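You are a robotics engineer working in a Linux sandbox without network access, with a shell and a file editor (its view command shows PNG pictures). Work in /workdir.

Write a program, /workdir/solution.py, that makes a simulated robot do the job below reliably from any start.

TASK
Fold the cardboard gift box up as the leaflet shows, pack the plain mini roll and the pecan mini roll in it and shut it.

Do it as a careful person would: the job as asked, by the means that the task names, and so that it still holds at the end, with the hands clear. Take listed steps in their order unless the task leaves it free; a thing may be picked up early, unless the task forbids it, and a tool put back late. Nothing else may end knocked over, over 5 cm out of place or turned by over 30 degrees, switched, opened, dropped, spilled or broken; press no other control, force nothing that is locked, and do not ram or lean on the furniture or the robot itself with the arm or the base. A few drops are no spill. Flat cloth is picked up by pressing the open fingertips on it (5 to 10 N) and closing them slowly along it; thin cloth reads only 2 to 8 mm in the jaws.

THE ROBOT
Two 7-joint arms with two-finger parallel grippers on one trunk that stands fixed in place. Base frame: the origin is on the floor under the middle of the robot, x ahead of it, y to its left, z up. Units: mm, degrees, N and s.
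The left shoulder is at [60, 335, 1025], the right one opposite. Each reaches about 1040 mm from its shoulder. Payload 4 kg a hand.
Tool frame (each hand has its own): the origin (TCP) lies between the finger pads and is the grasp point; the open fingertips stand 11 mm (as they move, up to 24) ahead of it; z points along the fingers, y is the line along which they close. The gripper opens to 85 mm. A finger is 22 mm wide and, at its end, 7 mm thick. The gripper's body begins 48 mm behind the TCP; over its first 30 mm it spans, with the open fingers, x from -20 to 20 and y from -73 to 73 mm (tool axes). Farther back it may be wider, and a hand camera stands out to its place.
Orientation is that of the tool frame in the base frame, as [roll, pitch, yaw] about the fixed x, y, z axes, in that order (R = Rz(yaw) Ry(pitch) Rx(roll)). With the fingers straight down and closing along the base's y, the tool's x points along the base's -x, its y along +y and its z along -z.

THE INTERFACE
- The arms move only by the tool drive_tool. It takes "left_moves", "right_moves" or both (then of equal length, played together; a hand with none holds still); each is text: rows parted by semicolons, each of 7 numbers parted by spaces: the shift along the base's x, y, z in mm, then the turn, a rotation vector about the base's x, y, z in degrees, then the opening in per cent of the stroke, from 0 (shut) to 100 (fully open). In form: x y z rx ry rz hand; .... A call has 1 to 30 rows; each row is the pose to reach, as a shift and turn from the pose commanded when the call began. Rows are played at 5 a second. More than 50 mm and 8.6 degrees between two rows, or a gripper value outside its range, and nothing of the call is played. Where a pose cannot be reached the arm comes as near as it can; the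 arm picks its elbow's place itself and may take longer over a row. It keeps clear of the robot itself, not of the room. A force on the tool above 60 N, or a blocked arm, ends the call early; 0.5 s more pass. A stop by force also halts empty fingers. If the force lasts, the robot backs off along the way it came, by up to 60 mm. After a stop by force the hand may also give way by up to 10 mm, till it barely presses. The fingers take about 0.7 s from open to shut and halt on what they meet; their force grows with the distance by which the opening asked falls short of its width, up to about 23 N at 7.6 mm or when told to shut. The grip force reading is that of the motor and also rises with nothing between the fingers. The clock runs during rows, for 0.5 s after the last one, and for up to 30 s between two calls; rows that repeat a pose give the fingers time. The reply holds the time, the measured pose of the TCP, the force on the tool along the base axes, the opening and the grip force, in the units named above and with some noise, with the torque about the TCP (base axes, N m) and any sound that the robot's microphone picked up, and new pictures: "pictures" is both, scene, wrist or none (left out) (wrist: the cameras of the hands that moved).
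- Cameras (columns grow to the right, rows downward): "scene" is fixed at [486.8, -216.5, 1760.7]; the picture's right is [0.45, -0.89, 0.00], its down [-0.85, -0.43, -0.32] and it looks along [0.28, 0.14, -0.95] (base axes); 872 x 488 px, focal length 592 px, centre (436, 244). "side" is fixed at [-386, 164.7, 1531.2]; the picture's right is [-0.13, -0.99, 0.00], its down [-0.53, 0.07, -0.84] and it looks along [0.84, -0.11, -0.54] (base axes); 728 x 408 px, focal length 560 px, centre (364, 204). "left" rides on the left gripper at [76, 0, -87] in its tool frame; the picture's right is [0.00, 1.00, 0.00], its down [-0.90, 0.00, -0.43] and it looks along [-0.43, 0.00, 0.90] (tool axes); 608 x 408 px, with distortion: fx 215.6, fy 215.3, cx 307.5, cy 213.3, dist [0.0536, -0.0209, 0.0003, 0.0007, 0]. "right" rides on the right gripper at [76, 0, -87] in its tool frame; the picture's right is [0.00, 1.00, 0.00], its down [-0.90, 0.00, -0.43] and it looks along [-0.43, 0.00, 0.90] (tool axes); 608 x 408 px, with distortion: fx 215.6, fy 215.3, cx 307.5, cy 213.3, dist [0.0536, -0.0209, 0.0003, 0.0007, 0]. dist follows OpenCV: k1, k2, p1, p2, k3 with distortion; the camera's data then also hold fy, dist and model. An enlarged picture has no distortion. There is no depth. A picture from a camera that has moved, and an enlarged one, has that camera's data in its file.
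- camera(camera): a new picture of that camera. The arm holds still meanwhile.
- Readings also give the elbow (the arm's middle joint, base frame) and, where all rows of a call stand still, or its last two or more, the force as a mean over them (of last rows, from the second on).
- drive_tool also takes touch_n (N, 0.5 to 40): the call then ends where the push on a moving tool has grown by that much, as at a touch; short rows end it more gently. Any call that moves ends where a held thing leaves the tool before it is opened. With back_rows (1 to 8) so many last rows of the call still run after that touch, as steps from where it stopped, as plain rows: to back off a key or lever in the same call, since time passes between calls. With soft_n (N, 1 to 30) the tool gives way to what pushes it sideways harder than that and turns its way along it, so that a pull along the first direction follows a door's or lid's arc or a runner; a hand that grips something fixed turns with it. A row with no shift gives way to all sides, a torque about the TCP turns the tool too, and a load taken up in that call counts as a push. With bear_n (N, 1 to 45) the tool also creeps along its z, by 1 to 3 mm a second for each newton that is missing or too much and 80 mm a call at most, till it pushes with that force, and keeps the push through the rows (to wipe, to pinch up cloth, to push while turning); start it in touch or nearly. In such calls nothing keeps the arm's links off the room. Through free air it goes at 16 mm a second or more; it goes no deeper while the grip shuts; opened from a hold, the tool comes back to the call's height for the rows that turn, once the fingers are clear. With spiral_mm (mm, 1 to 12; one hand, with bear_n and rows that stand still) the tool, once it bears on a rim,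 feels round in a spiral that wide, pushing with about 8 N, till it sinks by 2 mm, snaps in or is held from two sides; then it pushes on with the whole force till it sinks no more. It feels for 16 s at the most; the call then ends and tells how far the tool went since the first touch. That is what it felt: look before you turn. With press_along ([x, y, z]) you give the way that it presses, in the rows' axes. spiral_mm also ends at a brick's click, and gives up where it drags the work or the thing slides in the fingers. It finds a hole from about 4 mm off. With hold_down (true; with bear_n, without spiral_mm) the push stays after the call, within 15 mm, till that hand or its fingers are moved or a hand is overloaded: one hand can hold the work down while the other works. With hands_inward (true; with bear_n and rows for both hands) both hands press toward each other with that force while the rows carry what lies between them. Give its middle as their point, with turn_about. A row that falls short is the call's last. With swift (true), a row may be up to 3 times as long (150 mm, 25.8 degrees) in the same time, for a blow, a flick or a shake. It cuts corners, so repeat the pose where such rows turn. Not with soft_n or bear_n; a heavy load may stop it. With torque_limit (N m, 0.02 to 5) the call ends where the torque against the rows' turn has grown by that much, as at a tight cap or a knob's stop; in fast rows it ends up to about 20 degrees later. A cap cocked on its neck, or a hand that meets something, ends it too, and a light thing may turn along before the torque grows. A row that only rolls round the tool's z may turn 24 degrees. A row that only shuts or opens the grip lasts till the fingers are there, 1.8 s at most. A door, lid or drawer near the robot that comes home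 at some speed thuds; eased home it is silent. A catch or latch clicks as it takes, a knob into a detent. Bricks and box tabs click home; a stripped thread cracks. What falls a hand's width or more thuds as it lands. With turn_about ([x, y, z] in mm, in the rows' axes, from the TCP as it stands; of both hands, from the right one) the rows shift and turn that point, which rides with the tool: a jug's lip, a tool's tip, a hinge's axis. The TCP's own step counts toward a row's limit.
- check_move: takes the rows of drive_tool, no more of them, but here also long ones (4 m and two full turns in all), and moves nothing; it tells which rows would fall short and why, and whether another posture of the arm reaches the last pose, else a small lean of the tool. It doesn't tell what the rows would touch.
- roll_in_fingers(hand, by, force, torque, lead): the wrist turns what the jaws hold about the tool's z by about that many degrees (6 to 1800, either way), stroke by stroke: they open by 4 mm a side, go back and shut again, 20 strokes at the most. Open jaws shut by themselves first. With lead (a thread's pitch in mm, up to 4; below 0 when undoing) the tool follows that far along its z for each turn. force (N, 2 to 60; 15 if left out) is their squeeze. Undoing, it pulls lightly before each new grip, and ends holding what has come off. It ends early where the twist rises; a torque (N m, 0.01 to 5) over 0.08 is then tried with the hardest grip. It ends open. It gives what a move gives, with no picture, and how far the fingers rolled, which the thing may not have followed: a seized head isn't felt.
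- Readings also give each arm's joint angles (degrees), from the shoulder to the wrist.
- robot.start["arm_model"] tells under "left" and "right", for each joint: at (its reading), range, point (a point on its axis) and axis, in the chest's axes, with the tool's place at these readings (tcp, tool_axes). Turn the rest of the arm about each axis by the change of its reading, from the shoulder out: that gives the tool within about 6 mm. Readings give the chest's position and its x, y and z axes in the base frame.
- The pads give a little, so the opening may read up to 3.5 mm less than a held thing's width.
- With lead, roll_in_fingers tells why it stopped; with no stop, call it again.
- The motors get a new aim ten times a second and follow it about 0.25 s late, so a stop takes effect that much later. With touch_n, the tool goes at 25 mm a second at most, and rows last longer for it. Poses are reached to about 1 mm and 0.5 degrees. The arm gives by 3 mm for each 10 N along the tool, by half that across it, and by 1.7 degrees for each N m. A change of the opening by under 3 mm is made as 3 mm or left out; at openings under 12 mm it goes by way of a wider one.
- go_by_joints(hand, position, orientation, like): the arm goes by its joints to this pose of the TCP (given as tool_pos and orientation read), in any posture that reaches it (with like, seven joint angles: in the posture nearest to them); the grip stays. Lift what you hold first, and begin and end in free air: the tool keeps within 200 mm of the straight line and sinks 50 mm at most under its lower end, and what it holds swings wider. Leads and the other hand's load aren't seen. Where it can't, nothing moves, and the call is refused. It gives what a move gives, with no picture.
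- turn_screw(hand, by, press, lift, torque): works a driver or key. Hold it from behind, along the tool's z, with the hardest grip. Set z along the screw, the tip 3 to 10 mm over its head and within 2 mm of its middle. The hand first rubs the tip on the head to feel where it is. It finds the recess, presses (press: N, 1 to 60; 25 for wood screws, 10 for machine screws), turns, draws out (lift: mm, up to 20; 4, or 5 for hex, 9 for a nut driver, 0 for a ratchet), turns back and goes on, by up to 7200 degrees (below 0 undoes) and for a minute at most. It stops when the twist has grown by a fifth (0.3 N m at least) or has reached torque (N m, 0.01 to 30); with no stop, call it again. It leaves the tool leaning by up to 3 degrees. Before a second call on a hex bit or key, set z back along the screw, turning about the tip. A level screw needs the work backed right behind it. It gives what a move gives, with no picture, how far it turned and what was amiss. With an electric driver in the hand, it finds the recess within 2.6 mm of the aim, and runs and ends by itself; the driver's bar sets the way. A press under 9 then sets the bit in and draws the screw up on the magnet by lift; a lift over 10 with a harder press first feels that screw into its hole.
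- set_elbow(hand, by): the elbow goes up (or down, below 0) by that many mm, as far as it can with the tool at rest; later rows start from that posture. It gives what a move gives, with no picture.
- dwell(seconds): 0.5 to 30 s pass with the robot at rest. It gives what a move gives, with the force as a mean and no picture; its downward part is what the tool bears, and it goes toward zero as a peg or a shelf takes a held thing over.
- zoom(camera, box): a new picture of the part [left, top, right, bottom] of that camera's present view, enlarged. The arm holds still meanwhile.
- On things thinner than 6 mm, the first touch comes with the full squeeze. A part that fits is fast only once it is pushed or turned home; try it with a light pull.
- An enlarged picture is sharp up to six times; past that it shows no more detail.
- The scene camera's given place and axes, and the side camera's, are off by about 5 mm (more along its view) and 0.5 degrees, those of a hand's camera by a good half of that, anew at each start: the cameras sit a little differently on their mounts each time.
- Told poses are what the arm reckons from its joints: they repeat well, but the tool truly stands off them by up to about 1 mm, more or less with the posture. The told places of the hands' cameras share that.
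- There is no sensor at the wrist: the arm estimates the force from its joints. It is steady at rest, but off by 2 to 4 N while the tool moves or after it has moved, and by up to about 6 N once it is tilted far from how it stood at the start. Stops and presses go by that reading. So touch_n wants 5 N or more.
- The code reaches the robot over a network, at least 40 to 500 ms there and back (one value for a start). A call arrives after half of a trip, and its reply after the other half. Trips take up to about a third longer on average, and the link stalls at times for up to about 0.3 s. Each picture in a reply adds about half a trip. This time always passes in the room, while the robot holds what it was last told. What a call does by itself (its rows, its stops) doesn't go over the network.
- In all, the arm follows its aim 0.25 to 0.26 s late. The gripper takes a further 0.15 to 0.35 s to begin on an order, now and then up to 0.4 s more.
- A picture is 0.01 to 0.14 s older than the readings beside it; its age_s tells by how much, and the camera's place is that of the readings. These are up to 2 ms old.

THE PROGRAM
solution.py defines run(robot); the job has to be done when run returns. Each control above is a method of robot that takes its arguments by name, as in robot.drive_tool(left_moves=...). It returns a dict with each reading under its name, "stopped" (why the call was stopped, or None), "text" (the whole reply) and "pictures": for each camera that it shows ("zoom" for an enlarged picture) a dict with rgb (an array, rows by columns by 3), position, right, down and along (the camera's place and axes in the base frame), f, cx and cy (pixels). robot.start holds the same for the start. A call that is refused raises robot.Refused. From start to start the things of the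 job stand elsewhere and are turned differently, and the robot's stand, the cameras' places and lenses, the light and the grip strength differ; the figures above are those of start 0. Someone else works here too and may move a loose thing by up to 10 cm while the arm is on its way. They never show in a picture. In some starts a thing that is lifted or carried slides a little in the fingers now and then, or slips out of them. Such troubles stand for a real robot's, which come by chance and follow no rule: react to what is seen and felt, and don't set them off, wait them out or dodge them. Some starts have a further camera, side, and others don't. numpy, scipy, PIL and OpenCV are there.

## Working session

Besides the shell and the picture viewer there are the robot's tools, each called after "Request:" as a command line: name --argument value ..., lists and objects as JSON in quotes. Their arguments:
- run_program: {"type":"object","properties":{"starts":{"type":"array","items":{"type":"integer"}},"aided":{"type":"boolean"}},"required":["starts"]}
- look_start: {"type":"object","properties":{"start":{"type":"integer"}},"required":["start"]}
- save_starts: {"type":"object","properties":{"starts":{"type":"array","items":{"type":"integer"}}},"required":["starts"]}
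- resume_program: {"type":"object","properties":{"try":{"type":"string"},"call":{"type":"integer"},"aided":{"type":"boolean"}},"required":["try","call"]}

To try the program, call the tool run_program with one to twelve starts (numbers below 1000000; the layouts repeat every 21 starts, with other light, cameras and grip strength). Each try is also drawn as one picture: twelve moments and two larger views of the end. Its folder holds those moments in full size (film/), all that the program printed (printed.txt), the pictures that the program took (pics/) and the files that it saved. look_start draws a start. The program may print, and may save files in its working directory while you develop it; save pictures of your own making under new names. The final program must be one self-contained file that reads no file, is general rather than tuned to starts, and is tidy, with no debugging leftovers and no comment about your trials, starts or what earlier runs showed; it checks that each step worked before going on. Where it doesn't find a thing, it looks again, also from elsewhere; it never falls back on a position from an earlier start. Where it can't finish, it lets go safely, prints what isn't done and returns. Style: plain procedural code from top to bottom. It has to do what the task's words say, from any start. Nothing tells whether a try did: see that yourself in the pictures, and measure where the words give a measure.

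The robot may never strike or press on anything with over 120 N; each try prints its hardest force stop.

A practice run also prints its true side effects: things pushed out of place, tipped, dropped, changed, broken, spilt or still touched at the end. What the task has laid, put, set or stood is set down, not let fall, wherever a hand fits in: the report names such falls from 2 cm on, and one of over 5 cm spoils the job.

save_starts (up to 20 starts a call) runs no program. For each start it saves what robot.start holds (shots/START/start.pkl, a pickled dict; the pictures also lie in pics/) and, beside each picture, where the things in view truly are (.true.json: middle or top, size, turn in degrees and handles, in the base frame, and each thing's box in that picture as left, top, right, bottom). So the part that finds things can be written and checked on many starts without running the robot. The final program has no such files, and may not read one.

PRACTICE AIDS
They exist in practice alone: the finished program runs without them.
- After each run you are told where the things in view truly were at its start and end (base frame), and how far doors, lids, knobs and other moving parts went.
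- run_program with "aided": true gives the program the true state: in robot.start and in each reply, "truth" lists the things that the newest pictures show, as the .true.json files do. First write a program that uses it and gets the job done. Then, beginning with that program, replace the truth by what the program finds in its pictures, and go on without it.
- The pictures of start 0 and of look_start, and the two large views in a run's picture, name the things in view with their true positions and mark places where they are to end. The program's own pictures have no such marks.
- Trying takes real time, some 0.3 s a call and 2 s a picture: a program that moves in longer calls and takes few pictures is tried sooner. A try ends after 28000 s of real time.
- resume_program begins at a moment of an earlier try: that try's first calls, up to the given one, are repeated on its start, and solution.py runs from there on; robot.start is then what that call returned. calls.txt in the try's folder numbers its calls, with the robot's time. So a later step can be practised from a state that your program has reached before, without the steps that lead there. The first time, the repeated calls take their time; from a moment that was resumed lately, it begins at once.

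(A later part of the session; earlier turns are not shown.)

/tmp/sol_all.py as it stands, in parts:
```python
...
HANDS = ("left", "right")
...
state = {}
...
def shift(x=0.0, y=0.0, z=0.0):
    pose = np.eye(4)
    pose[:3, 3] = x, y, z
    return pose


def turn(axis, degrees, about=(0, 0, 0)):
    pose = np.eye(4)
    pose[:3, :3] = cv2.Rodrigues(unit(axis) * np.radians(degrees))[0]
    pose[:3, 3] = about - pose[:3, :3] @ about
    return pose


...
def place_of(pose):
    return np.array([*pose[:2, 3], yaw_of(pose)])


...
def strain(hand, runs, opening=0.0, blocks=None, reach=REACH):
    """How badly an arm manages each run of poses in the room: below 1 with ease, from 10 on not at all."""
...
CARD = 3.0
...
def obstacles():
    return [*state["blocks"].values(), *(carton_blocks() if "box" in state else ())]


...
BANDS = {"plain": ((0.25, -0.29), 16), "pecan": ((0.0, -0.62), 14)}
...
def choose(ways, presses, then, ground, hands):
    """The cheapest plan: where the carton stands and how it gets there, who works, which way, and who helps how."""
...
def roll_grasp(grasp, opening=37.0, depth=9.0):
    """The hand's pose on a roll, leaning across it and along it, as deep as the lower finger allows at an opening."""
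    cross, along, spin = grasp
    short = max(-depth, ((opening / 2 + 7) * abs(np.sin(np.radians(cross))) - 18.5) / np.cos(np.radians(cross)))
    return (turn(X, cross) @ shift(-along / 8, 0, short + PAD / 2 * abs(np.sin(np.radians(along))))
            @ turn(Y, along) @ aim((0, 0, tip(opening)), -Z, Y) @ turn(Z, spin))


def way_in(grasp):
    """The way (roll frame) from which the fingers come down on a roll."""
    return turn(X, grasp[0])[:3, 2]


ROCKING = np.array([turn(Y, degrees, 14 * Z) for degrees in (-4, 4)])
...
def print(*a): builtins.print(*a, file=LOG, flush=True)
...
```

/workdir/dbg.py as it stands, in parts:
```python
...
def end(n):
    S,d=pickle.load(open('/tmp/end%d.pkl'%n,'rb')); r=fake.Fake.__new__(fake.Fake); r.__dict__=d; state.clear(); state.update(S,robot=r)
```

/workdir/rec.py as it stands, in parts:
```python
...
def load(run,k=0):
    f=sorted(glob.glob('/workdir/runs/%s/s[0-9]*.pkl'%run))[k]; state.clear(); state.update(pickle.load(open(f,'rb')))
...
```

```bash
cd /workdir && for s in 49 42 54; do echo "--- $s"; awk '/== lock the front/{f=1} /== raise the back/{f=0} f' runs/093_start$s/log.txt | grep -Ev "glance" | cut -c1-190 | head -48; done
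```

```text
--- 49
== lock the front wall
PLAN 6.3 [3.2 0.  0.  2.8] left [ 550. -100.] -135 slide
SEEN #353 [ 549.  -99. -135.] [-0.4  0.1  0. ] IW 50/44
== lock the front wall
PLAN 2.7 [0.  0.  0.  2.7] left [549. -99.] -135 
stroke #368 | l[-40. -66.  98.] e[-0.4 -0.3 -0.3] F[ 0.  -2.1  5.5] w48.4 | box[-2. -2.  1.] y0 t0 IW=56 WT=4 LFE=89 FW=88 RFE=89
stroke #369 | l[-41. -49.  70.] e[-0.5  0.2  1.1] F[-1.3  0.1  5.5] w49.2 | box[-2. -2.  1.] y0 t0 WT=11 IW=91 FW=90 RFE=90
stroke #370 | l[-41. -50.  50.] e[-0.7 -1.   4.6] F[-0.3 -3.7 10.2] w28.1 | box[-2. -2.  1.] y0 t0 WT=15 IW=127
stroke #371 | l[-41. -59.  42.] e[-0.7 -1.8  3.2] F[-0.8 -4.7 10.9] w10.8 | box[-2. -2.  1.] y0 t0 WT=51 IW=124 RS=87
press #384 | r[ 63. -56.  75.] e[-3.  -5.  13.6] F[-0.2 -3.7 25.6] w0.0 | l[-35. -55.  45.] e[-1.  -0.  -0.4] F[-0.7 -0.9  0.4] w13.6 | box[2. 2. 1.] y1 t0 IW=120
shut #387 | r[ 62. -56.  74.] e[-3.1 -4.  13. ] F[-1.1 -1.9 24. ] w0.0 | l[-35. -54.  35.] e[-1.4  0.3 16.1] F[  0.3 -10.5  28.4] w9.2 | box[3. 4. 1.] y1 t0 IW=118 WT=61 LS=88
again #388 | r[ 62. -55.  74.] e[-3.2 -4.  13. ] F[-0.5 -2.6 25. ] w0.0 | l[-35. -54.  35.] e[0.1 0.1 0. ] F[ 0.4 -0.1  4.6] w9.2 | box[3. 4. 1.] y1 t0
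press #400 | r[ 63. -54.  70.] e[-2.  -0.5 13.2] F[ 3.7  0.2 28.1] w0.0 | l[-30. -52.  45.] e[-0.9 -0.5 -0.6] F[-1.2 -0.1  1.9] w13.6 | box[4. 7. 1.] y4 t0 WT=58 IW=115
shut #403 | r[ 62. -54.  70.] e[-2.6  0.1 12.8] F[ 1.   1.3 25.4] w0.0 | l[-30. -51.  43.] e[-1.2  1.2 23.5] F[  0.2 -13.4  40.7] w9.6 | box[6. 9. 2.] y2 t0 WT=64
again #404 | r[ 62. -54.  70.] e[-2.6 -0.2 12.8] F[ 2.1  0.3 26.6] w0.0 | l[-30. -51.  43.] e[ 0.  -0.1  0. ] F[-0.6  0.6  4.8] w9.2 | box[6. 9. 2.] y2 t0
press #415 | r[ 62. -55.  74.] e[-3.7 -3.1 13.4] F[-1.4 -3.3 26.7] w0.0 | l[-35. -53.  45.] e[-0.7 -0.1 -0.7] F[-2.1  0.7  1.5] w13.6 | box[2. 4. 1.] y0 t0 WT=55
shut #418 | r[ 62. -55.  74.] e[-3.7 -2.3 12.9] F[-2.7 -1.3 24.1] w0.0 | l[-35. -52.  36.] e[-0.9  0.2 17. ] F[  0.8 -12.6  31.1] w9.2 | box[3. 7. 1.] y0 t0 IW=118 WT=62
again #419 | r[ 62. -55.  74.] e[-3.7 -2.3 12.9] F[-2.2 -1.9 24.9] w0.0 | l[-35. -52.  36.] e[0.  0.  0.1] F[0.6 0.2 5. ] w9.2 | box[3. 7. 2.] y0 t0
press #431 | r[ 63. -55.  70.] e[-1.2 -1.2 13.5] F[ 3.4 -0.1 26.1] w0.0 | l[-31. -52.  45.] e[-0.9 -0.6 -0.4] F[-0.9  0.9  0. ] w13.6 | box[4. 7. 1.] y4 t0 WT=60 IW=114
shut #434 | r[ 62. -54.  70.] e[-1.8 -1.  12.8] F[ 0.4  1.1 23.8] w0.0 | l[-31. -51.  43.] e[-1.1  1.1 23.8] F[ -0.6 -13.   38.7] w9.6 | box[5. 9. 2.] y2 t0 WT=66
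again #435 | r[ 62. -55.  70.] e[-1.8 -1.2 12.8] F[ 1.3  0.  24.9] w0.0 | l[-31. -51.  43.] e[ 0.  -0.1  0. ] F[-1.5  0.6  3.3] w9.6 | box[5. 9. 2.] y2 t0
press #447 | r[ 62. -56.  74.] e[-5.7 -4.3 15. ] F[-2.5 -3.9 28.2] w0.0 | l[-35. -53.  44.] e[-0.6 -0.2 -0.8] F[-3.   0.1  0.7] w13.6 | box[2. 3. 1.] y0 t0 WT=59 IW=113
shut #450 | r[ 62. -55.  74.] e[-5.3 -3.3 14.7] F[-3.3 -1.8 27.7] w0.0 | l[-35. -53.  36.] e[-0.9  0.4 17.2] F[ -0.7 -11.9  29.8] w9.2 | box[3. 5. 1.] y0 t0 IW=116 WT=63
again #451 | r[ 62. -55.  74.] e[-5.2 -3.3 14.7] F[-2.5 -2.4 28.3] w0.0 | l[-35. -53.  36.] e[0. 0. 0.] F[-0.9  0.8  4.5] w9.2 | box[3. 5. 1.] y0 t0
Could not lock the front wall: the tabs do not click home.
SEEN #465 [ 557. -104. -136.] [-0.   1.2 -0.1] FW 51/52 WT 48/37 IW 69/71
== lock the front wall
PLAN 4.1 [2.2 0.3 0.  1.6] left [575. -75.] -150 slide
SEEN #482 [ 575.  -75. -150.] [-0.5  0.3  0. ] WT 45/37 IW 66/70
== lock the front wall
PLAN 2.1 [0.  0.2 0.  1.9] left [575. -75.] -150 
stroke #497 | l[-40. -62.  68.] e[ 0.  -1.2 -0.2] F[ 0.5 -4.5  2.5] w42.4 | box[-0. -2.  1.] y0 t0 WT=37 IW=71 LS=87 RS=85
stroke #498 | l[-39. -43.  62.] e[ 1. -1.  2.] F[ 0.5 -6.5  6.4] w42.4 | box[-2. -2.  1.] y0 t0 IW=76 LFE=91 WT=39 RFE=92
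stroke #499 | l[-41. -51.  48.] e[-0.6 -2.   2.2] F[ 0.  -5.5  7. ] w26.4 | box[-2. -2.  1.] y0 t0 WT=49 IW=100
stroke #500 | l[-40. -60.  41.] e[-0.4 -2.9  1.5] F[-1.  -4.5  6.9] w9.2 | box[-2. -2.  1.] y0 t0 WT=59 IW=121 RFE=90 RS=88
press #514 | r[ 62. -56.  74.] e[-4.8 -7.8 17.2] F[-0.8 -6.7 26.4] w0.0 | l[-35. -55.  45.] e[ 0.1 -0.3  0. ] F[-1.1  1.3  0.7] w13.2 | box[3. 2. 1.] y1 t0 IW=114 LS=88
shut #517 | r[ 61. -55.  74.] e[-5.6 -6.3 17.1] F[-3.1 -4.8 24.5] w0.0 | l[-35. -54.  45.] e[-0.3  0.7 25.8] F[  7.5 -15.1  40.3] w9.2 | box[2. 5. 1.] y1 t0 WT=62 IW=118
again #518 | r[ 61. -55.  74.] e[-5.6 -6.4 17.1] F[-2.5 -5.4 25.6] w0.0 | l[-35. -54.  45.] e[-0.  -0.2  0. ] F[-1.   0.1  2.2] w9.2 | box[2. 5. 2.] y1 t0
press #529 | r[ 62. -56.  76.] e[-4.2 -5.7 14.9] F[-0.2 -4.7 25.2] w0.0 | l[-36. -55.  45.] e[-0.4 -0.2  0. ] F[-1.3  0.7  4.1] w13.2 | box[2. 2. 1.] y0 t0 WT=60 IW=112
shut #532 | r[ 61. -56.  74.] e[-4.8 -5.7 13.3] F[-2.7 -3.5 21.7] w0.0 | l[-36. -54.  44.] e[-0.6  0.9 24.6] F[  4.9 -11.7  39.2] w9.2 | box[2. 4. 1.] y0 t0 WT=64 IW=116
again #533 | r[ 61. -56.  74.] e[-4.8 -5.8 13.3] F[-0.8 -3.6 23.2] w0.0 | l[-36. -54.  44.] e[-0.  -0.2  0. ] F[-2.6  2.2  2.9] w9.2 | box[2. 4. 2.] y0 t0
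press #545 | r[ 62. -57.  74.] e[-4.4 -9.3 16.4] F[-0.4 -7.7 27.6] w0.0 | l[-35. -54.  46.] e[-0.3 -0.3  0.3] F[-1.6  2.2  0.9] w13.6 | box[2. 2. 1.] y0 t0 WT=59 IW=112
shut #548 | r[ 61. -55.  74.] e[-5.2 -7.4 16.2] F[-2.9 -5.1 26. ] w0.0 | l[-35. -54.  46.] e[-0.3  0.5 26.2] F[  5.  -12.6  40.8] w9.2 | box[2. 5. 1.] y0 t0 WT=64 IW=116
again #549 | r[ 61. -55.  74.] e[-5.3 -7.5 16.2] F[-1.7 -5.4 27.3] w0.0 | l[-35. -54.  46.] e[-0.  -0.2  0. ] F[-2.6  2.2  3.1] w9.2 | box[2. 5. 2.] y0 t0
press #560 | r[ 62. -53.  77.] e[-2.8  5.4 15. ] F[ 3.2 10.  26. ] w0.0 | l[-36. -56.  46.] e[-0.5 -2.2  0.4] F[-1.1 -3.9  1.8] w14.4 | box[2. 2. 3.] y0 t2 LFE=90 WT=74 IW=98 FW=89
    heard: click, click
shut #563 | r[ 60. -52.  76.] e[-4.1  6.7 14.1] F[-0.  10.5 23.2] w0.0 | l[-37. -56.  42.] e[-2.  -1.8 22.5] F[  3.1 -14.8  36.3] w9.6 | box[2. 3. 3.] y-1 t1 WT=84 IW=97 RS=89
SEEN #575 [ 572.  -71. -150.] [ 0.4 -0.   0.1] FW 90/89 WT 86/84 IW 94/95
--- 42
== lock the front wall
PLAN 5.0 [0.6 0.  0.  4.4] right [561.  30.] 12 
stroke #287 | r[ 40. -65.  99.] e[-0.4  1.   0.7] F[-0.9 -2.8 -1.2] w48.3 | box[-1.  0.  1.] y0 t0 IW=54 WT=4 RFE=89 FW=88 LFE=89
stroke #288 | r[ 39. -47.  70.] e[-0.7  1.7  1.2] F[-0.1 -0.9  2.5] w48.6 | box[-1.  0.  1.] y0 t0 WT=11 IW=92 RFE=91 FW=90
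stroke #289 | r[ 40. -49.  52.] e[-0.4  0.6  6.9] F[-3.  -3.   8.8] w30.1 | box[-1.  0.  1.] y0 t0 WT=15 IW=122
stroke #290 | r[ 40. -57.  46.] e[0.2 0.4 6.3] F[-1.9 -4.3  9. ] w12.8 | box[-1.  0.  1.] y0 t0 WT=46 IW=124 RS=87
press #306 | l[-63. -56.  76.] e[  4.3 -10.   20.7] F[-0.  -7.8 26.3] w0.0 | r[ 39. -56.  45.] e[-0.1  0.5 -0.5] F[ 0.6  0.5 -3.3] w13.4 | box[-2.  1.  1.] y0 t0 WT=59 IW=113 LFE=90
shut #309 | l[-63. -54.  76.] e[ 4.2 -8.  20.5] F[ 0.2 -5.2 26.5] w0.0 | r[ 42. -56.  36.] e[ 2.6  0.9 17.2] F[-5.1 -3.2 20.4] w9.3 | box[-2.  3.  1.] y0 t0 IW=114 WT=66 RS=88 LS=88
again #310 | l[-63. -54.  76.] e[ 4.3 -7.9 20.5] F[-0.7 -4.6 27.5] w0.0 | r[ 42. -56.  36.] e[ 0.   0.  -0.1] F[ 1.5 -1.1 -1.8] w9.3 | box[-2.  3.  2.] y0 t0
press #323 | l[-64. -56.  70.] e[ 0.8 -6.6 18.5] F[-3.3 -2.5 28.5] w0.0 | r[ 37. -53.  45.] e[ 0.2  0.7 -0.2] F[ 1.4 -0.4 -1.6] w14.1 | box[-4.  6.  2.] y-3 t0 WT=59
shut #326 | l[-63. -55.  69.] e[ 2.  -6.1 17.9] F[-0.5 -3.1 26.2] w0.0 | r[ 38. -52.  44.] e[ 1.3  1.1 24.5] F[-13.1  -3.9  35.2] w9.6 | box[-3.  7.  2.] y-2 t0 WT=67 IW=112 BW=-0
again #327 | l[-62. -55.  69.] e[ 2.1 -6.1 17.9] F[-1.9 -2.3 27.5] w0.0 | r[ 38. -52.  44.] e[0.  0.1 0. ] F[ 2.4 -0.  -1. ] w9.3 | box[-3.  8.  2.] y-2 t0
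press #339 | l[-63. -55.  76.] e[ 3.3 -6.1 18.3] F[-1.7 -2.2 26.2] w0.0 | r[ 41. -56.  45.] e[ 0.1  0.5 -0.3] F[-0.2 -2.5 -3.8] w13.4 | box[-3.  1.  1.] y0 t0 WT=66 IW=106
shut #342 | l[-62. -54.  76.] e[ 3.9 -5.6 18. ] F[ 0.3 -2.5 24.6] w0.0 | r[ 41. -56.  44.] e[ 1.   0.2 25.2] F[-13.7  -7.   34.5] w9.3 | box[-2.  3.  2.] y0 t0 WT=74
again #343 | l[-62. -54.  76.] e[ 4.  -5.7 18. ] F[-0.6 -2.3 25.3] w0.0 | r[ 41. -56.  44.] e[-0.  -0.1  0. ] F[ 0.6 -1.3  0. ] w9.3 | box[-2.  3.  2.] y0 t0
    heard: click, click
press #355 | l[-63. -55.  76.] e[ 0.5 -4.  17.9] F[-5.3  2.3 28.4] w0.0 | r[ 40. -58.  46.] e[-0.   0.6  0.4] F[-1.6 -0.4 -3. ] w13.1 | box[-1.  0.  3.] y0 t1 WT=81 IW=98
shut #358 | l[-61. -54.  76.] e[ 2.  -3.1 17.4] F[-2.5  2.4 26.1] w0.0 | r[ 42. -59.  45.] e[ 1.2 -0.2 25.4] F[-16.1  -5.   33.1] w9.6 | box[ 1. -0.  2.] y0 t1 WT=88 IW=93
  agreement 0.87 left
SEEN #371 [561.  33.  13.] [ 1.6  0.6 -0.1] RS 84/89 FW 90/89 WT 86/88 IW 94/92
--- 54
== lock the front wall
PLAN 5.8 [2.8 0.  0.  2.7] right [525. -25.] -45 slide
SEEN #337 [523. -26. -45.] [-1.1  0.7 -0.1] 
== lock the front wall
PLAN 2.7 [0.  0.  0.  2.7] right [523. -26.] -45 
stroke #352 | r[ 39. -65.  98.] e[-0.9  0.6 -0.4] F[ 0.3 -1.3  1.5] w47.7 | box[0. 0. 1.] y0 t0 BW=0 IW=55 WT=4 RFE=89 FW=88 RS=85 LFE=89
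stroke #353 | r[ 40. -47.  71.] e[-0.2  1.7  1.6] F[ 0.3 -0.7  3.7] w48.5 | box[ 1. -0.  1.] y0 t0 WT=11 IW=90 RFE=90 FW=90
stroke #354 | r[ 40. -49.  50.] e[-0.1 -0.   5. ] F[-2.9 -5.4 12.3] w28.5 | box[ 1. -0.  1.] y0 t0 WT=14 IW=126
stroke #355 | r[ 40. -58.  44.] e[ 0.2 -1.   4.6] F[-1.4 -5.9 12.8] w10.0 | box[ 1. -0.  1.] y0 t0 WT=54 IW=123 RS=87 LS=87
press #368 | l[-63. -54.  78.] e[ 2.6  1.2 15.6] F[-3.5 -2.6 29. ] w0.0 | r[ 38. -56.  44.] e[-0.2  0.4 -1.2] F[-0.4 -0.8 -0.5] w13.7 | box[-0.  0.  1.] y0 t0 WT=73 IW=100 FW=89
    heard: click, click
shut #371 | l[-62. -53.  77.] e[ 3.   2.3 14.4] F[-1.8  1.9 24.2] w0.0 | r[ 39. -56.  39.] e[ 0.6  0.2 20.1] F[ -2.5 -13.6  39.5] w9.6 | box[-0.  2.  2.] y0 t1 WT=86 IW=94 FW=90 RS=89 LS=89
SEEN #381 [522. -26. -44.] [-0.5  0.4  0.2] FW 90/-99 WT 86/86 IW 94/93
```

```bash
cd /workdir && ls runs/093_start46 runs/093_start46/pics | head -30; python - <<'E'
import pickle,glob
for f in sorted(glob.glob('/workdir/runs/093_start46/v*.pkl'))[:1]:
    r=pickle.load(open(f,'rb'))['reply']
    for k,v in r.items():
        if k!='arm_model': print(k,v)
    for j in r['arm_model']['right']['joints'] if 'joints' in r['arm_model']['right'] else [r['arm_model']['right']]: print(j)
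E
for s in 48 80; do echo "--- $s"; grep -n -B8 -A12 "joint 1 at its end" runs/093_start$s/log.txt | cut -c1-170 | head -34; done; grep -n "out of reach" -B3 runs/093_start48/log.txt | head -12 | cut -c1-170
```

```text
runs/093_start46:
calls.txt
film
film.png
log.txt
pics
printed.txt
solution.py
v0000_left.pkl
v0000_right.pkl
v0000_scene.pkl
v0000_side.pkl

runs/093_start46/pics:
000_left.json
000_left.png
000_right.json
000_right.png
000_scene.json
000_scene.png
000_side.json
000_side.png
stopped None
time 0.0
left_tool_pos [530.8, 115.7, 983.9]
left_orientation [-180.0, 0.0, -179.9]
left_contact_force [0.0, 0.0, 0.0]
left_moment [0.0, 0.0, 0.0]
left_grip_width 85.0
left_grip_force 0.1
left_joint angles [4.5, 35.7, -35.9, 75.0, 20.7, 75.7, 139.7]
left_elbow [302.0, 318.1, 1368.9]
right_tool_pos [423.9, -339.9, 1069.0]
right_orientation [180.0, 0.0, 180.0]
right_contact_force [0.0, 0.0, 0.0]
right_moment [0.0, 0.0, 0.0]
right_grip_width 85.0
right_grip_force 0.1
right_joint angles [-57.6, 33.4, -92.1, 92.4, 33.4, 89.1, 144.5]
right_elbow [170.9, -526.8, 1380.0]
chest position [-0.0, -0.1, 1024.8]
chest axes [[1.0, 0.0004, 0.0], [-0.0004, 1.0, 0.0], [0.0, 0.0, 1.0]]
{'at': [-57.57, 33.37, -92.1, 92.4, 33.38, 89.12, 144.51], 'range': [[-175.0, 175.0], [-126.0, 126.0], [-175.0, 175.0], [2.0, 145.0], [-175.0, 175.0], [-117.0, 117.0], [-175.0, 175.0]], 'point': [[60.0, -330.0, -128.4], [55.5, -332.9, 0.0], [112.2, -434.0, 175.7], [171.2, -527.3, 354.9], [337.8, -401.9, 355.3], [423.9, -340.2, 353.7], [423.9, -340.1, 186.3]], 'axis': [[0.0, 0.0, 1.0], [0.844, 0.5363, 0.0], [-0.295, 0.4643, -0.8351], [-0.4785, 0.6847, 0.5497], [-0.8139, -0.5808, 0.0149], [-0.5809, 0.814, -0.0006], [-0.0007, 0.0002, 1.0]], 'slides': [False, False, False, False, False, False, False], 'tcp': [424.0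, -340.1, 44.2], 'tool_axes': [[-1.0, -0.0003, -0.0007], [-0.0003, 1.0, -0.0002], [0.0007, -0.0002, -1.0]]}
--- 48
100-press #368 | r[ 64. -59.  77.] e[-3.3  0.1 17.7] F[ 4.3  1.6 26.2] w0.0 | l[-42. -56.  44.] e[-1.2 -1.2 -1.1] F[-1.4 -4.2 -2.6] w13.5 | box[-1.  0.  1.] y0 t0 WT=73 I
101-    heard: click, click
102-shut #371 | r[ 62. -59.  76.] e[-4.5  0.2 16.9] F[-0.1  1.1 23. ] w0.0 | l[-43. -56.  43.] e[-2.  -1.2 24.1] F[  8.2 -13.4  32.7] w9.6 | box[-1.  1.  2.] y0 t1 WT=80 
103-    right hand out of reach, approached as far as the arm can: row 1
104-SEEN #384 [ 625.    0. -165.] [-0.9 -1.3 -0. ] FW 90/90 WT 86/80 IW 94/99
105-== raise the back wall
106-PLAN 0.0 [0. 0.] right [625.   0.] -165 
107-    right hand out of reach, approached as far as the arm can: row 1
108:    right hand out of reach, approached as far as the arm can: row 3 (row 3: joint 1 at its end (1 is at the shoulder); short by 14.0 mm and 1.0 degrees)
109-    right hand out of reach, approached as far as the arm can: row 1
110:    right hand out of reach, approached as far as the arm can: row 1 (row 1: joint 1 at its end (1 is at the shoulder); short by 39.0 mm and 3.0 degrees)
111-    right hand out of reach, approached as far as the arm can: row 1
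112:    right hand out of reach, approached as far as the arm can: row 1 (row 1: joint 1 at its end (1 is at the shoulder); short by 40.0 mm and 3.0 degrees)
113-Could not raise the back wall: no free way for the right hand.
114-    right hand out of reach, approached as far as the arm can: row 1
115-SEEN #399 [ 625.    0. -165.] [-1.2 -1.2 -0.1] WT 86/80 IW 94/99
116-== raise the back wall
117-PLAN 0.0 [0. 0.] right [625.   0.] -165 
118-  glance r [ 0.1 -1.5  0.1]
119-stroke #404 | r[ -1. -58.  47.] e[-0.7  0.5  0.7] F[-0.1 -0.2  0.8] w34.3 | box[-0.  1.  2.] y0 t0 IW=99
120-stroke #406 | r[ -1.  21. 123.] e[-1.   0.5  1.7] F[-3.3  1.   0.8] w9.6 | box[-1. 25. 50.] y0 t49 IW=101 BW=46 LID=3
121-stroke #408 | r[ -0. -58.  46.] e[-0.5  0.4  0.2] F[-1.9 -0.  -1.1] w34.3 | box[-0.  1.  1.] y0 t0 WT=77 BW=19 LID=-0
122-SEEN #414 [ 626.    1. -165.] [-2.  -1.2 -0.5] WT 86/77 IW 94/102 BW 20/19
123-== fold in the left wing
124-PLAN 3.0 [2.6 0.  0.  0.3] right [500.   0.] -135 slide
--- 80
101-  glance l [ 1.5  0.7 -0.1]
102-    STOP stopped in row 3 (right hand): the held thing left the tool; the commanded pose is now the measured 
103-press #389 | l[-62. -54.  77.] e[ 7.6 -1.9 18.8] F[ 1.9  4.1 26.1] w0.0 | r[ 41. -57.  45.] e[ 0.7 -0.1 -0.6] F[ 1.2 -2.   2.7] w14.0 | box[-3. -2.  2.] y1 t0 WT=73 I
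104-    heard: click, click
105-shut #392 | l[-61. -53.  76.] e[ 8.1 -0.8 17.6] F[ 3.5  4.2 24.3] w0.0 | r[ 41. -58.  43.] e[ 1.2 -1.3 23.5] F[-13.6  -7.8  35.1] w9.7 | box[-3. -1.  2.] y1 t1 WT=84 
106-SEEN #405 [598.  21.  17.] [ 0.3 -0.2  0.2] FW 90/89 WT 86/85 IW 94/94
107-== raise the back wall
108-PLAN 0.0 [0. 0.] left [598.  21.] 17 
109:    left hand out of reach, approached as far as the arm can: row 3 (row 3: joint 1 at its end (1 is at the shoulder); short by 6.0 mm and 1.0 degrees)
110-    left hand out of reach, approached as far as the arm can: row 1
111:    left hand out of reach, approached as far as the arm can: row 1 (row 1: joint 1 at its end (1 is at the shoulder); short by 39.0 mm and 4.0 degrees)
112-    left hand out of reach, approached as far as the arm can: row 1
113:    left hand out of reach, approached as far as the arm can: row 1 (row 1: joint 1 at its end (1 is at the shoulder); short by 38.0 mm and 3.0 degrees)
114-Could not raise the back wall: no free way for the left hand.
115-    left hand out of reach, approached as far as the arm can: row 1
116-SEEN #420 [598.  20.  17.] [ 0.  -0.8  0.2] 
117-== raise the back wall
118-PLAN 0.0 [0. 0.] left [598.  20.] 17 
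119-  glance l [-1.7 -1.5 -0.2]
120-stroke #425 | l[ -0. -59.  47.] e[-0.2 -1.   0.9] F[ 0.7 -0.   0.4] w34.6 | box[2. 1. 2.] y0 t0 IW=94
121-stroke #427 | l[ -1.  20. 124.] e[-0.5 -0.4  2.4] F[-0.6 -0.1  1.6] w9.7 | box[ 2. 24. 50.] y0 t48 IW=96 BW=45 LID=3
122-stroke #429 | l[ -0. -58.  47.] e[-0.  -0.2  1. ] F[-1.7  1.6  0.5] w34.6 | box[ 2. -1.  1.] y0 t0 WT=82 BW=19 LID=-0
123-SEEN #435 [599.  19.  16.] [-0.3 -0.2  0.2] BW 19/19
124-== fold in the left wing
125-PLAN 2.7 [2.2 0.  0.  0.5] left [600.   0.] 30 slide
19-SEEN #92 [574.  23. -90.] [ 0.6 -0.5  0. ] 
20-== raise the right side
21-PLAN 0.8 [0.  0.  0.8] right [574.  23.] -90 
22:    left hand out of reach, approached as far as the arm can: row 1
--
30-stroke #115 | r[43. -1. 56.] e[ 0.3 -0.5 -0.8] F[ 1.9  1.2 -1.1] w69.9 | box[0. 0. 1.] y1 t0 RS=103
31-stroke #116 | r[45.  1. 50.] e[2.5 0.8 7.2] F[ 7.5 -3.6 10. ] w16.9 | box[-0. -0.  1.] y1 t0 RS=143 RBE=-14 RFE=-14
32-stroke #118 | r[78.  0. 82.] e[-1.   0.3  0.4] F[-0.8  0.8 -1.4] w15.6 | box[-0.  1.  1.] y1 t0 RS=86 RFE=-12 RBE=-12
33:    left hand out of reach, approached as far as the arm can: row 1
--
100-press #368 | r[ 64. -59.  77.] e[-3.3  0.1 17.7] F[ 4.3  1.6 26.2] w0.0 | l[-42. -56.  44.] e[-1.2 -1.2 -1.1] F[-1.4 -4.2 -2.6] w13.5 | box[-1.  0.  1.] y0 t0 WT=73 I
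101-    heard: click, click
```

```bash
cd /workdir && python - <<'E'
import pickle,glob,numpy as np
np.set_printoptions(precision=0,suppress=True,linewidth=200)
for s in (48,80,54):
    print(s)
    last={}
    for f in sorted(glob.glob(f'/workdir/runs/093_start{s}/v*scene.pkl')):
        r=pickle.load(open(f,'rb'))['reply']
        out=[]
        for h in('left','right'):
            if abs(r[h+'_tool_pos'][0]-330)<8:
                j=np.array(r[h+'_joint angles'])
                if h not in last or abs(j-last[h]).max()>25: out.append(h[0]+str(j)+str(r[h+'_elbow'][2]))
                last[h]=j
        if out: print(' ',f[-14:-10],*out)
E
```

```text
48
  0008 l[-19.  -4.  -5. 107.  -0.  76.  14.]1445.1 r[-20.  -4.  -6. 108.  -1.  76.  14.]1444.9
  0040 l[ 11.  -5.  23. 108.   2.  76.  11.]1444.1 r[ 14.  -5.  26. 108.   2.  76.  11.]1444.0
  0128 l[ 58. -12.  60. 109.  11.  77.  -2.]1437.1
  0138 l[ 33.  -6.  42. 108.   5.  76.   7.]1443.1
  0195 l[ 13.  -5.  24. 108.   2.  76.  10.]1443.9
  0381 r[128.   6. 149. 109.  -3.  77.  23.]1443.0
  0396 r[ 52. -10.  56. 109.   8.  77.   2.]1440.0
  0520 l[ -4.  -4.   8. 108.   1.  76.  12.]1444.0
  0747 r[  7.  -5.  19. 108.   1.  76.  12.]1444.2
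80
  0008 l[-16.  -4.  -2. 108.   0.  76.  13.]1445.2 r[ -9.  -4.   4. 108.   0.  76.  13.]1445.2
  0040 l[ 10.  -4.  22. 108.   2.  76.  11.]1444.0 r[ 39.  -7.  46. 109.   6.  76.   6.]1442.8
  0318 l[ -1.  -4.  11. 108.   1.  76.  12.]1445.0
  0402 l[126.   6. 148. 109.  -4.  77.  23.]1442.9
  0417 l[ 48.  -9.  53. 109.   8.  76.   4.]1441.0
  0538 r[-27.  -4. -13. 107.  -1.  76.  14.]1445.0
54
  0008 l[-20.  -4.  -7. 108.  -0.  76.  14.]1445.1 r[-23.  -4.  -8. 108.  -1.  76.  14.]1445.0
  0041 l[  7.  -4.  19. 108.   2.  76.  11.]1443.9 r[ 22.  -5.  32. 108.   3.  76.   9.]1444.1
  0234 l[ 24.  -6.  34. 108.   3.  76.   9.]1444.1
  0450 l[  7.  -4.  18. 108.   2.  76.  11.]1444.8
  0507 r[-31.  -4. -16. 107.  -1.  76.  15.]1445.1
```

```bash
cd /workdir && cat dbg.py ed.py; for s in 44 49 52 54 55 80 72 45 43; do echo "--- $s"; grep -E "NEARER|DIRECT|wedge|lifted|carried|Could not pack" runs/093_start$s/log.txt | sed -E 's/np.float64//; s/([0-9]\.[0-9][0-9])[0-9]+/\1/g' | awk '/NEARER|DIRECT|Could/{printf "\n%s |",$0; next}{printf " %s %s",substr($1,1,1),$2}' | cut -c1-170; echo; done
```

```text
"""load the end state of a dry run"""
import sys,os,pickle; sys.path.insert(0,'/workdir'); import fake; os.chdir('/tmp')
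exec(open('/workdir/solution.py').read()); fake.G=globals(); say=keep=lambda *a:None; truth=lambda:{}; import builtins; print=builtins.print; as_view=_as_view
def end(n):
    S,d=pickle.load(open('/tmp/end%d.pkl'%n,'rb')); r=fake.Fake.__new__(fake.Fake); r.__dict__=d; state.clear(); state.update(S,robot=r)
def edit(path,*pairs):
    s=open(path).read()
    for a,b in pairs:
        assert a in s,(path,a)
        s=s.replace(a,b)
    open(path,'w').write(s)
def cut(path,a,b,new):
    s=open(path).read(); i=s.index(a); j=s.index(b,i) if b else len(s)
    open(path,'w').write(s[:i]+new+s[j:])
--- 44

DIRECT right 0.0 (0, 30, 0) | w 36.3 l 0.9 w 34.5 l 2.3 c 2.5
NEARER right [944.5 -91. ] 156.5 -> 1.91 [794.5 119. ] 176.5 ((-15.0), 50, 0) | w 36.0 l 2.0 c 1.8
DIRECT left 0.06 (0, -15, 180) | w 36.3 l 2.0 c 1.5

--- 49

NEARER right [ 950.  -200.5] 51.0 -> 1.49 [ 800.  -140.5] 31.0 ((-30.0), -25, 180) | w 35.3 l 2.4 c 2.5
DIRECT right 0.0 (0, -15, 180) | w 36.3 l 1.8 c 1.5
DIRECT right 0.07 (0, -30, 0) | w 36.3 l 2.6 c 2.2

--- 52

DIRECT right 0.0 (0, -30, 0) | w 36.3 l 2.3 c 2.7
NEARER right [950.5   4. ] 41.5 -> 1.78 [710.5 -26. ] 61.50 ((-7.5), -50, 180) | w 36.2 l 2.0 c 1.9
DIRECT right 0.0 (0, -15, 0) | w 36.3 l 2.1 c 2.0

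--- 54

NEARER right [928. -91.] 26.99 -> 2.04 [748.  89.] 6.99 ((-12.5), -35, 180) | w 36.1 l 1.9 c 1.8
DIRECT left 0.0 (0, -15, 0) | w 36.3 l 2.2 c 2.3
DIRECT right 0.0 (0, -15, 180) | w 36.3 l 2.2 c 2.3

--- 55

DIRECT right 0.04 (0, -30, 0) | w 36.3 l 2.4 c 2.0
NEARER right [977.5 -84. ] 30.5 -> 1.76 [767.5 -54. ] 50.5 ((0.0), -50, 180) | w 36.3 l 2.1 c 2.8
DIRECT right 0.23 (0, -15, 0) | w 36.3 l 2.0 c 2.1

--- 80

NEARER left [844.5 -71. ] 119.99 -> 1.41 [694.5 139. ] 119.99 ((0.0), 50, 0) | w 36.3 l 2.0 c 1.8
DIRECT left 0.00 (0, 0, 0) | w 36.3 l 2.3 c 1.8
NEARER right [ 924.5 -208.5] 117.0 -> 1.87 [ 774.5 -208.5] 77.0 ((-27.5), 20, 0) | w 35.5 l 2.2 c 2.4
DIRECT right 0.00 (0, -15, 0) | w 36.3 l 1.6 c 1.7

--- 72

DIRECT right 0.0 (0, 15, 0) | w 36.3 l 1.7 c 1.6
DIRECT right 0.0 (0, 0, 0) | w 36.3 l 1.6 c 1.6

--- 45

DIRECT right 0.66 (0, 30, 0) | w 36.3 l 2.1 c 2.6
DIRECT right 0.0 (0, 0, 0) | w 36.3 l 1.9 c 2.3

--- 43

DIRECT right 0.0 (0, 0, 0) | w 36.3 l 1.5 c 1.7
DIRECT right 0.0 (0, 30, 0) | w 36.3 l 2.2 c 2.1
```

```bash
cd /workdir && ls /tmp/end*.pkl; cat > /tmp/t19.py <<'E'
exec(open('/workdir/dbg.py').read()); end(19)
import time
for name in BANDS:
    roll=state['blocks'][name][0]
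    blocks=[b for b in obstacles() if b is not state['blocks'][name]]
    for hand in HANDS:
      for grasp in itertools.product((0,-10,10,-20,20),(0,-15,15,-30,30),(0,180)):
        run=np.array([*roll_grasp(grasp,depth=12)@ROCKING, shift(*(way_in(grasp)*50))@roll_grasp(grasp)])
        c=strain(hand,[roll@run],50,blocks,reach=731)[0]
        if c<4 and abs(grasp[0])<=10 and grasp[2]==0 or (c<4 and grasp[0]==0):
            ways=[[[(shift(0,y,z)@turn(Z,spin)@roll_grasp(grasp),42) for y,z in((-25,95),(35,95),(35,CARD+20))]] for spin in(0,180)]
            t=time.time()
            try: p=choose(ways,(),(),[],[hand]); r='%.1f %s %s'%(p['cost'],np.array(p['parts']),place_of(p['box']).round())
            except Trouble: r='no'
            print(name,hand,grasp,'%.1f'%c,r,'%.1fs'%(time.time()-t))
E
python /tmp/t19.py 2>&1 | tail -70
```

```text
/tmp/end0.pkl
/tmp/end1.pkl
/tmp/end10.pkl
/tmp/end11.pkl
/tmp/end12.pkl
/tmp/end13.pkl
/tmp/end14.pkl
/tmp/end15.pkl
/tmp/end16.pkl
/tmp/end17.pkl
/tmp/end18.pkl
/tmp/end19.pkl
/tmp/end2.pkl
/tmp/end20.pkl
/tmp/end3.pkl
/tmp/end4.pkl
/tmp/end5.pkl
/tmp/end6.pkl
/tmp/end7.pkl
/tmp/end8.pkl
/tmp/end9.pkl
plain left (-10, 30, 0) 0.8 0.0 [0. 0.] [676. 148.  44.] 0.5s
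plain right (0, 0, 0) 0.0 no 1.6s
plain right (0, 0, 180) 0.0 no 1.7s
plain right (0, -15, 0) 0.0 2.9 [2.7 0.1] [650.  75.  15.] 0.3s
plain right (0, -15, 180) 0.0 2.7 [2.7 0. ] [650.  75.  15.] 0.2s
plain right (0, 15, 0) 0.0 2.7 [2.7 0. ] [650.  75.  15.] 0.3s
plain right (0, 15, 180) 0.4 2.9 [2.7 0.1] [650.  75.  15.] 0.2s
plain right (0, -30, 0) 0.4 2.1 [2.1 0. ] [675. 150.  60.] 0.2s
plain right (0, -30, 180) 0.4 0.1 [0.  0.1] [676. 148.  44.] 0.2s
plain right (0, 30, 0) 0.7 0.1 [0.  0.1] [676. 148.  44.] 0.2s
plain right (-10, 0, 0) 0.0 6.1 [4.9 1.1] [625.  75.  90.] 0.4s
plain right (-10, -15, 0) 0.0 2.4 [2.3 0. ] [650. 125.  75.] 0.3s
plain right (-10, 15, 0) 0.0 2.5 [2.3 0.2] [675. 100.  30.] 0.3s
plain right (-10, -30, 0) 1.0 2.4 [2.3 0.1] [675. 125.  15.] 0.3s
plain right (-10, 30, 0) 0.8 0.0 [0. 0.] [676. 148.  44.] 0.2s
plain right (10, 0, 0) 0.0 6.1 [4.9 1.1] [625.  75.  90.] 0.6s
plain right (10, -15, 0) 0.0 2.6 [2.5 0. ] [650. 100.   0.] 0.3s
plain right (10, 15, 0) 0.0 2.4 [2.3 0. ] [650. 125.  75.] 0.3s
plain right (10, -30, 0) 0.1 0.9 [0.  0.9] [676. 148.  44.] 0.2s
plain right (10, 30, 0) 0.8 0.1 [0.  0.1] [676. 148.  44.] 0.4s
pecan left (0, 15, 0) 0.0 0.0 [0. 0.] [676. 148.  44.] 0.3s
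pecan left (0, 15, 180) 0.0 0.0 [0. 0.] [676. 148.  44.] 0.2s
pecan left (0, 30, 0) 0.0 0.0 [0. 0.] [676. 148.  44.] 0.2s
pecan left (0, 30, 180) 2.4 0.0 [0. 0.] [676. 148.  44.] 0.2s
pecan left (-10, 0, 0) 0.2 0.0 [0. 0.] [676. 148.  44.] 0.2s
pecan left (-10, 15, 0) 0.0 0.0 [0. 0.] [676. 148.  44.] 0.2s
pecan left (-10, 30, 0) 0.0 0.0 [0. 0.] [676. 148.  44.] 0.3s
pecan left (10, 15, 0) 2.8 0.0 [0. 0.] [676. 148.  44.] 0.3s
pecan left (10, 30, 0) 0.1 0.0 [0. 0.] [676. 148.  44.] 0.2s
pecan right (0, 0, 0) 0.0 no 1.6s
pecan right (0, 0, 180) 0.0 no 1.7s
pecan right (0, -15, 0) 0.4 2.9 [2.7 0.1] [650.  75.  15.] 0.3s
pecan right (0, -15, 180) 0.0 2.7 [2.7 0. ] [650.  75.  15.] 0.4s
pecan right (0, 15, 0) 0.0 2.7 [2.7 0. ] [650.  75.  15.] 0.3s
pecan right (0, 15, 180) 0.0 2.9 [2.7 0.1] [650.  75.  15.] 0.3s
pecan right (0, -30, 180) 0.7 0.1 [0.  0.1] [676. 148.  44.] 0.2s
pecan right (0, 30, 0) 0.0 0.1 [0.  0.1] [676. 148.  44.] 0.2s
pecan right (0, 30, 180) 2.4 2.1 [2.1 0. ] [675. 150.  60.] 0.3s
pecan right (-10, 0, 0) 0.0 6.1 [4.9 1.1] [625.  75.  90.] 0.4s
pecan right (-10, -15, 0) 0.5 2.4 [2.3 0. ] [650. 125.  75.] 0.3s
pecan right (-10, 15, 0) 0.0 2.5 [2.3 0.2] [675. 100.  30.] 0.5s
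pecan right (-10, 30, 0) 0.0 0.0 [0. 0.] [676. 148.  44.] 0.2s
pecan right (10, 0, 0) 0.0 6.1 [4.9 1.1] [625.  75.  90.] 0.5s
pecan right (10, -15, 0) 0.5 2.6 [2.5 0. ] [650. 100.   0.] 0.3s
pecan right (10, 15, 0) 0.0 2.4 [2.3 0. ] [650. 125.  75.] 0.2s
pecan right (10, 30, 0) 2.5 0.1 [0.  0.1] [676. 148.  44.] 0.2s
```

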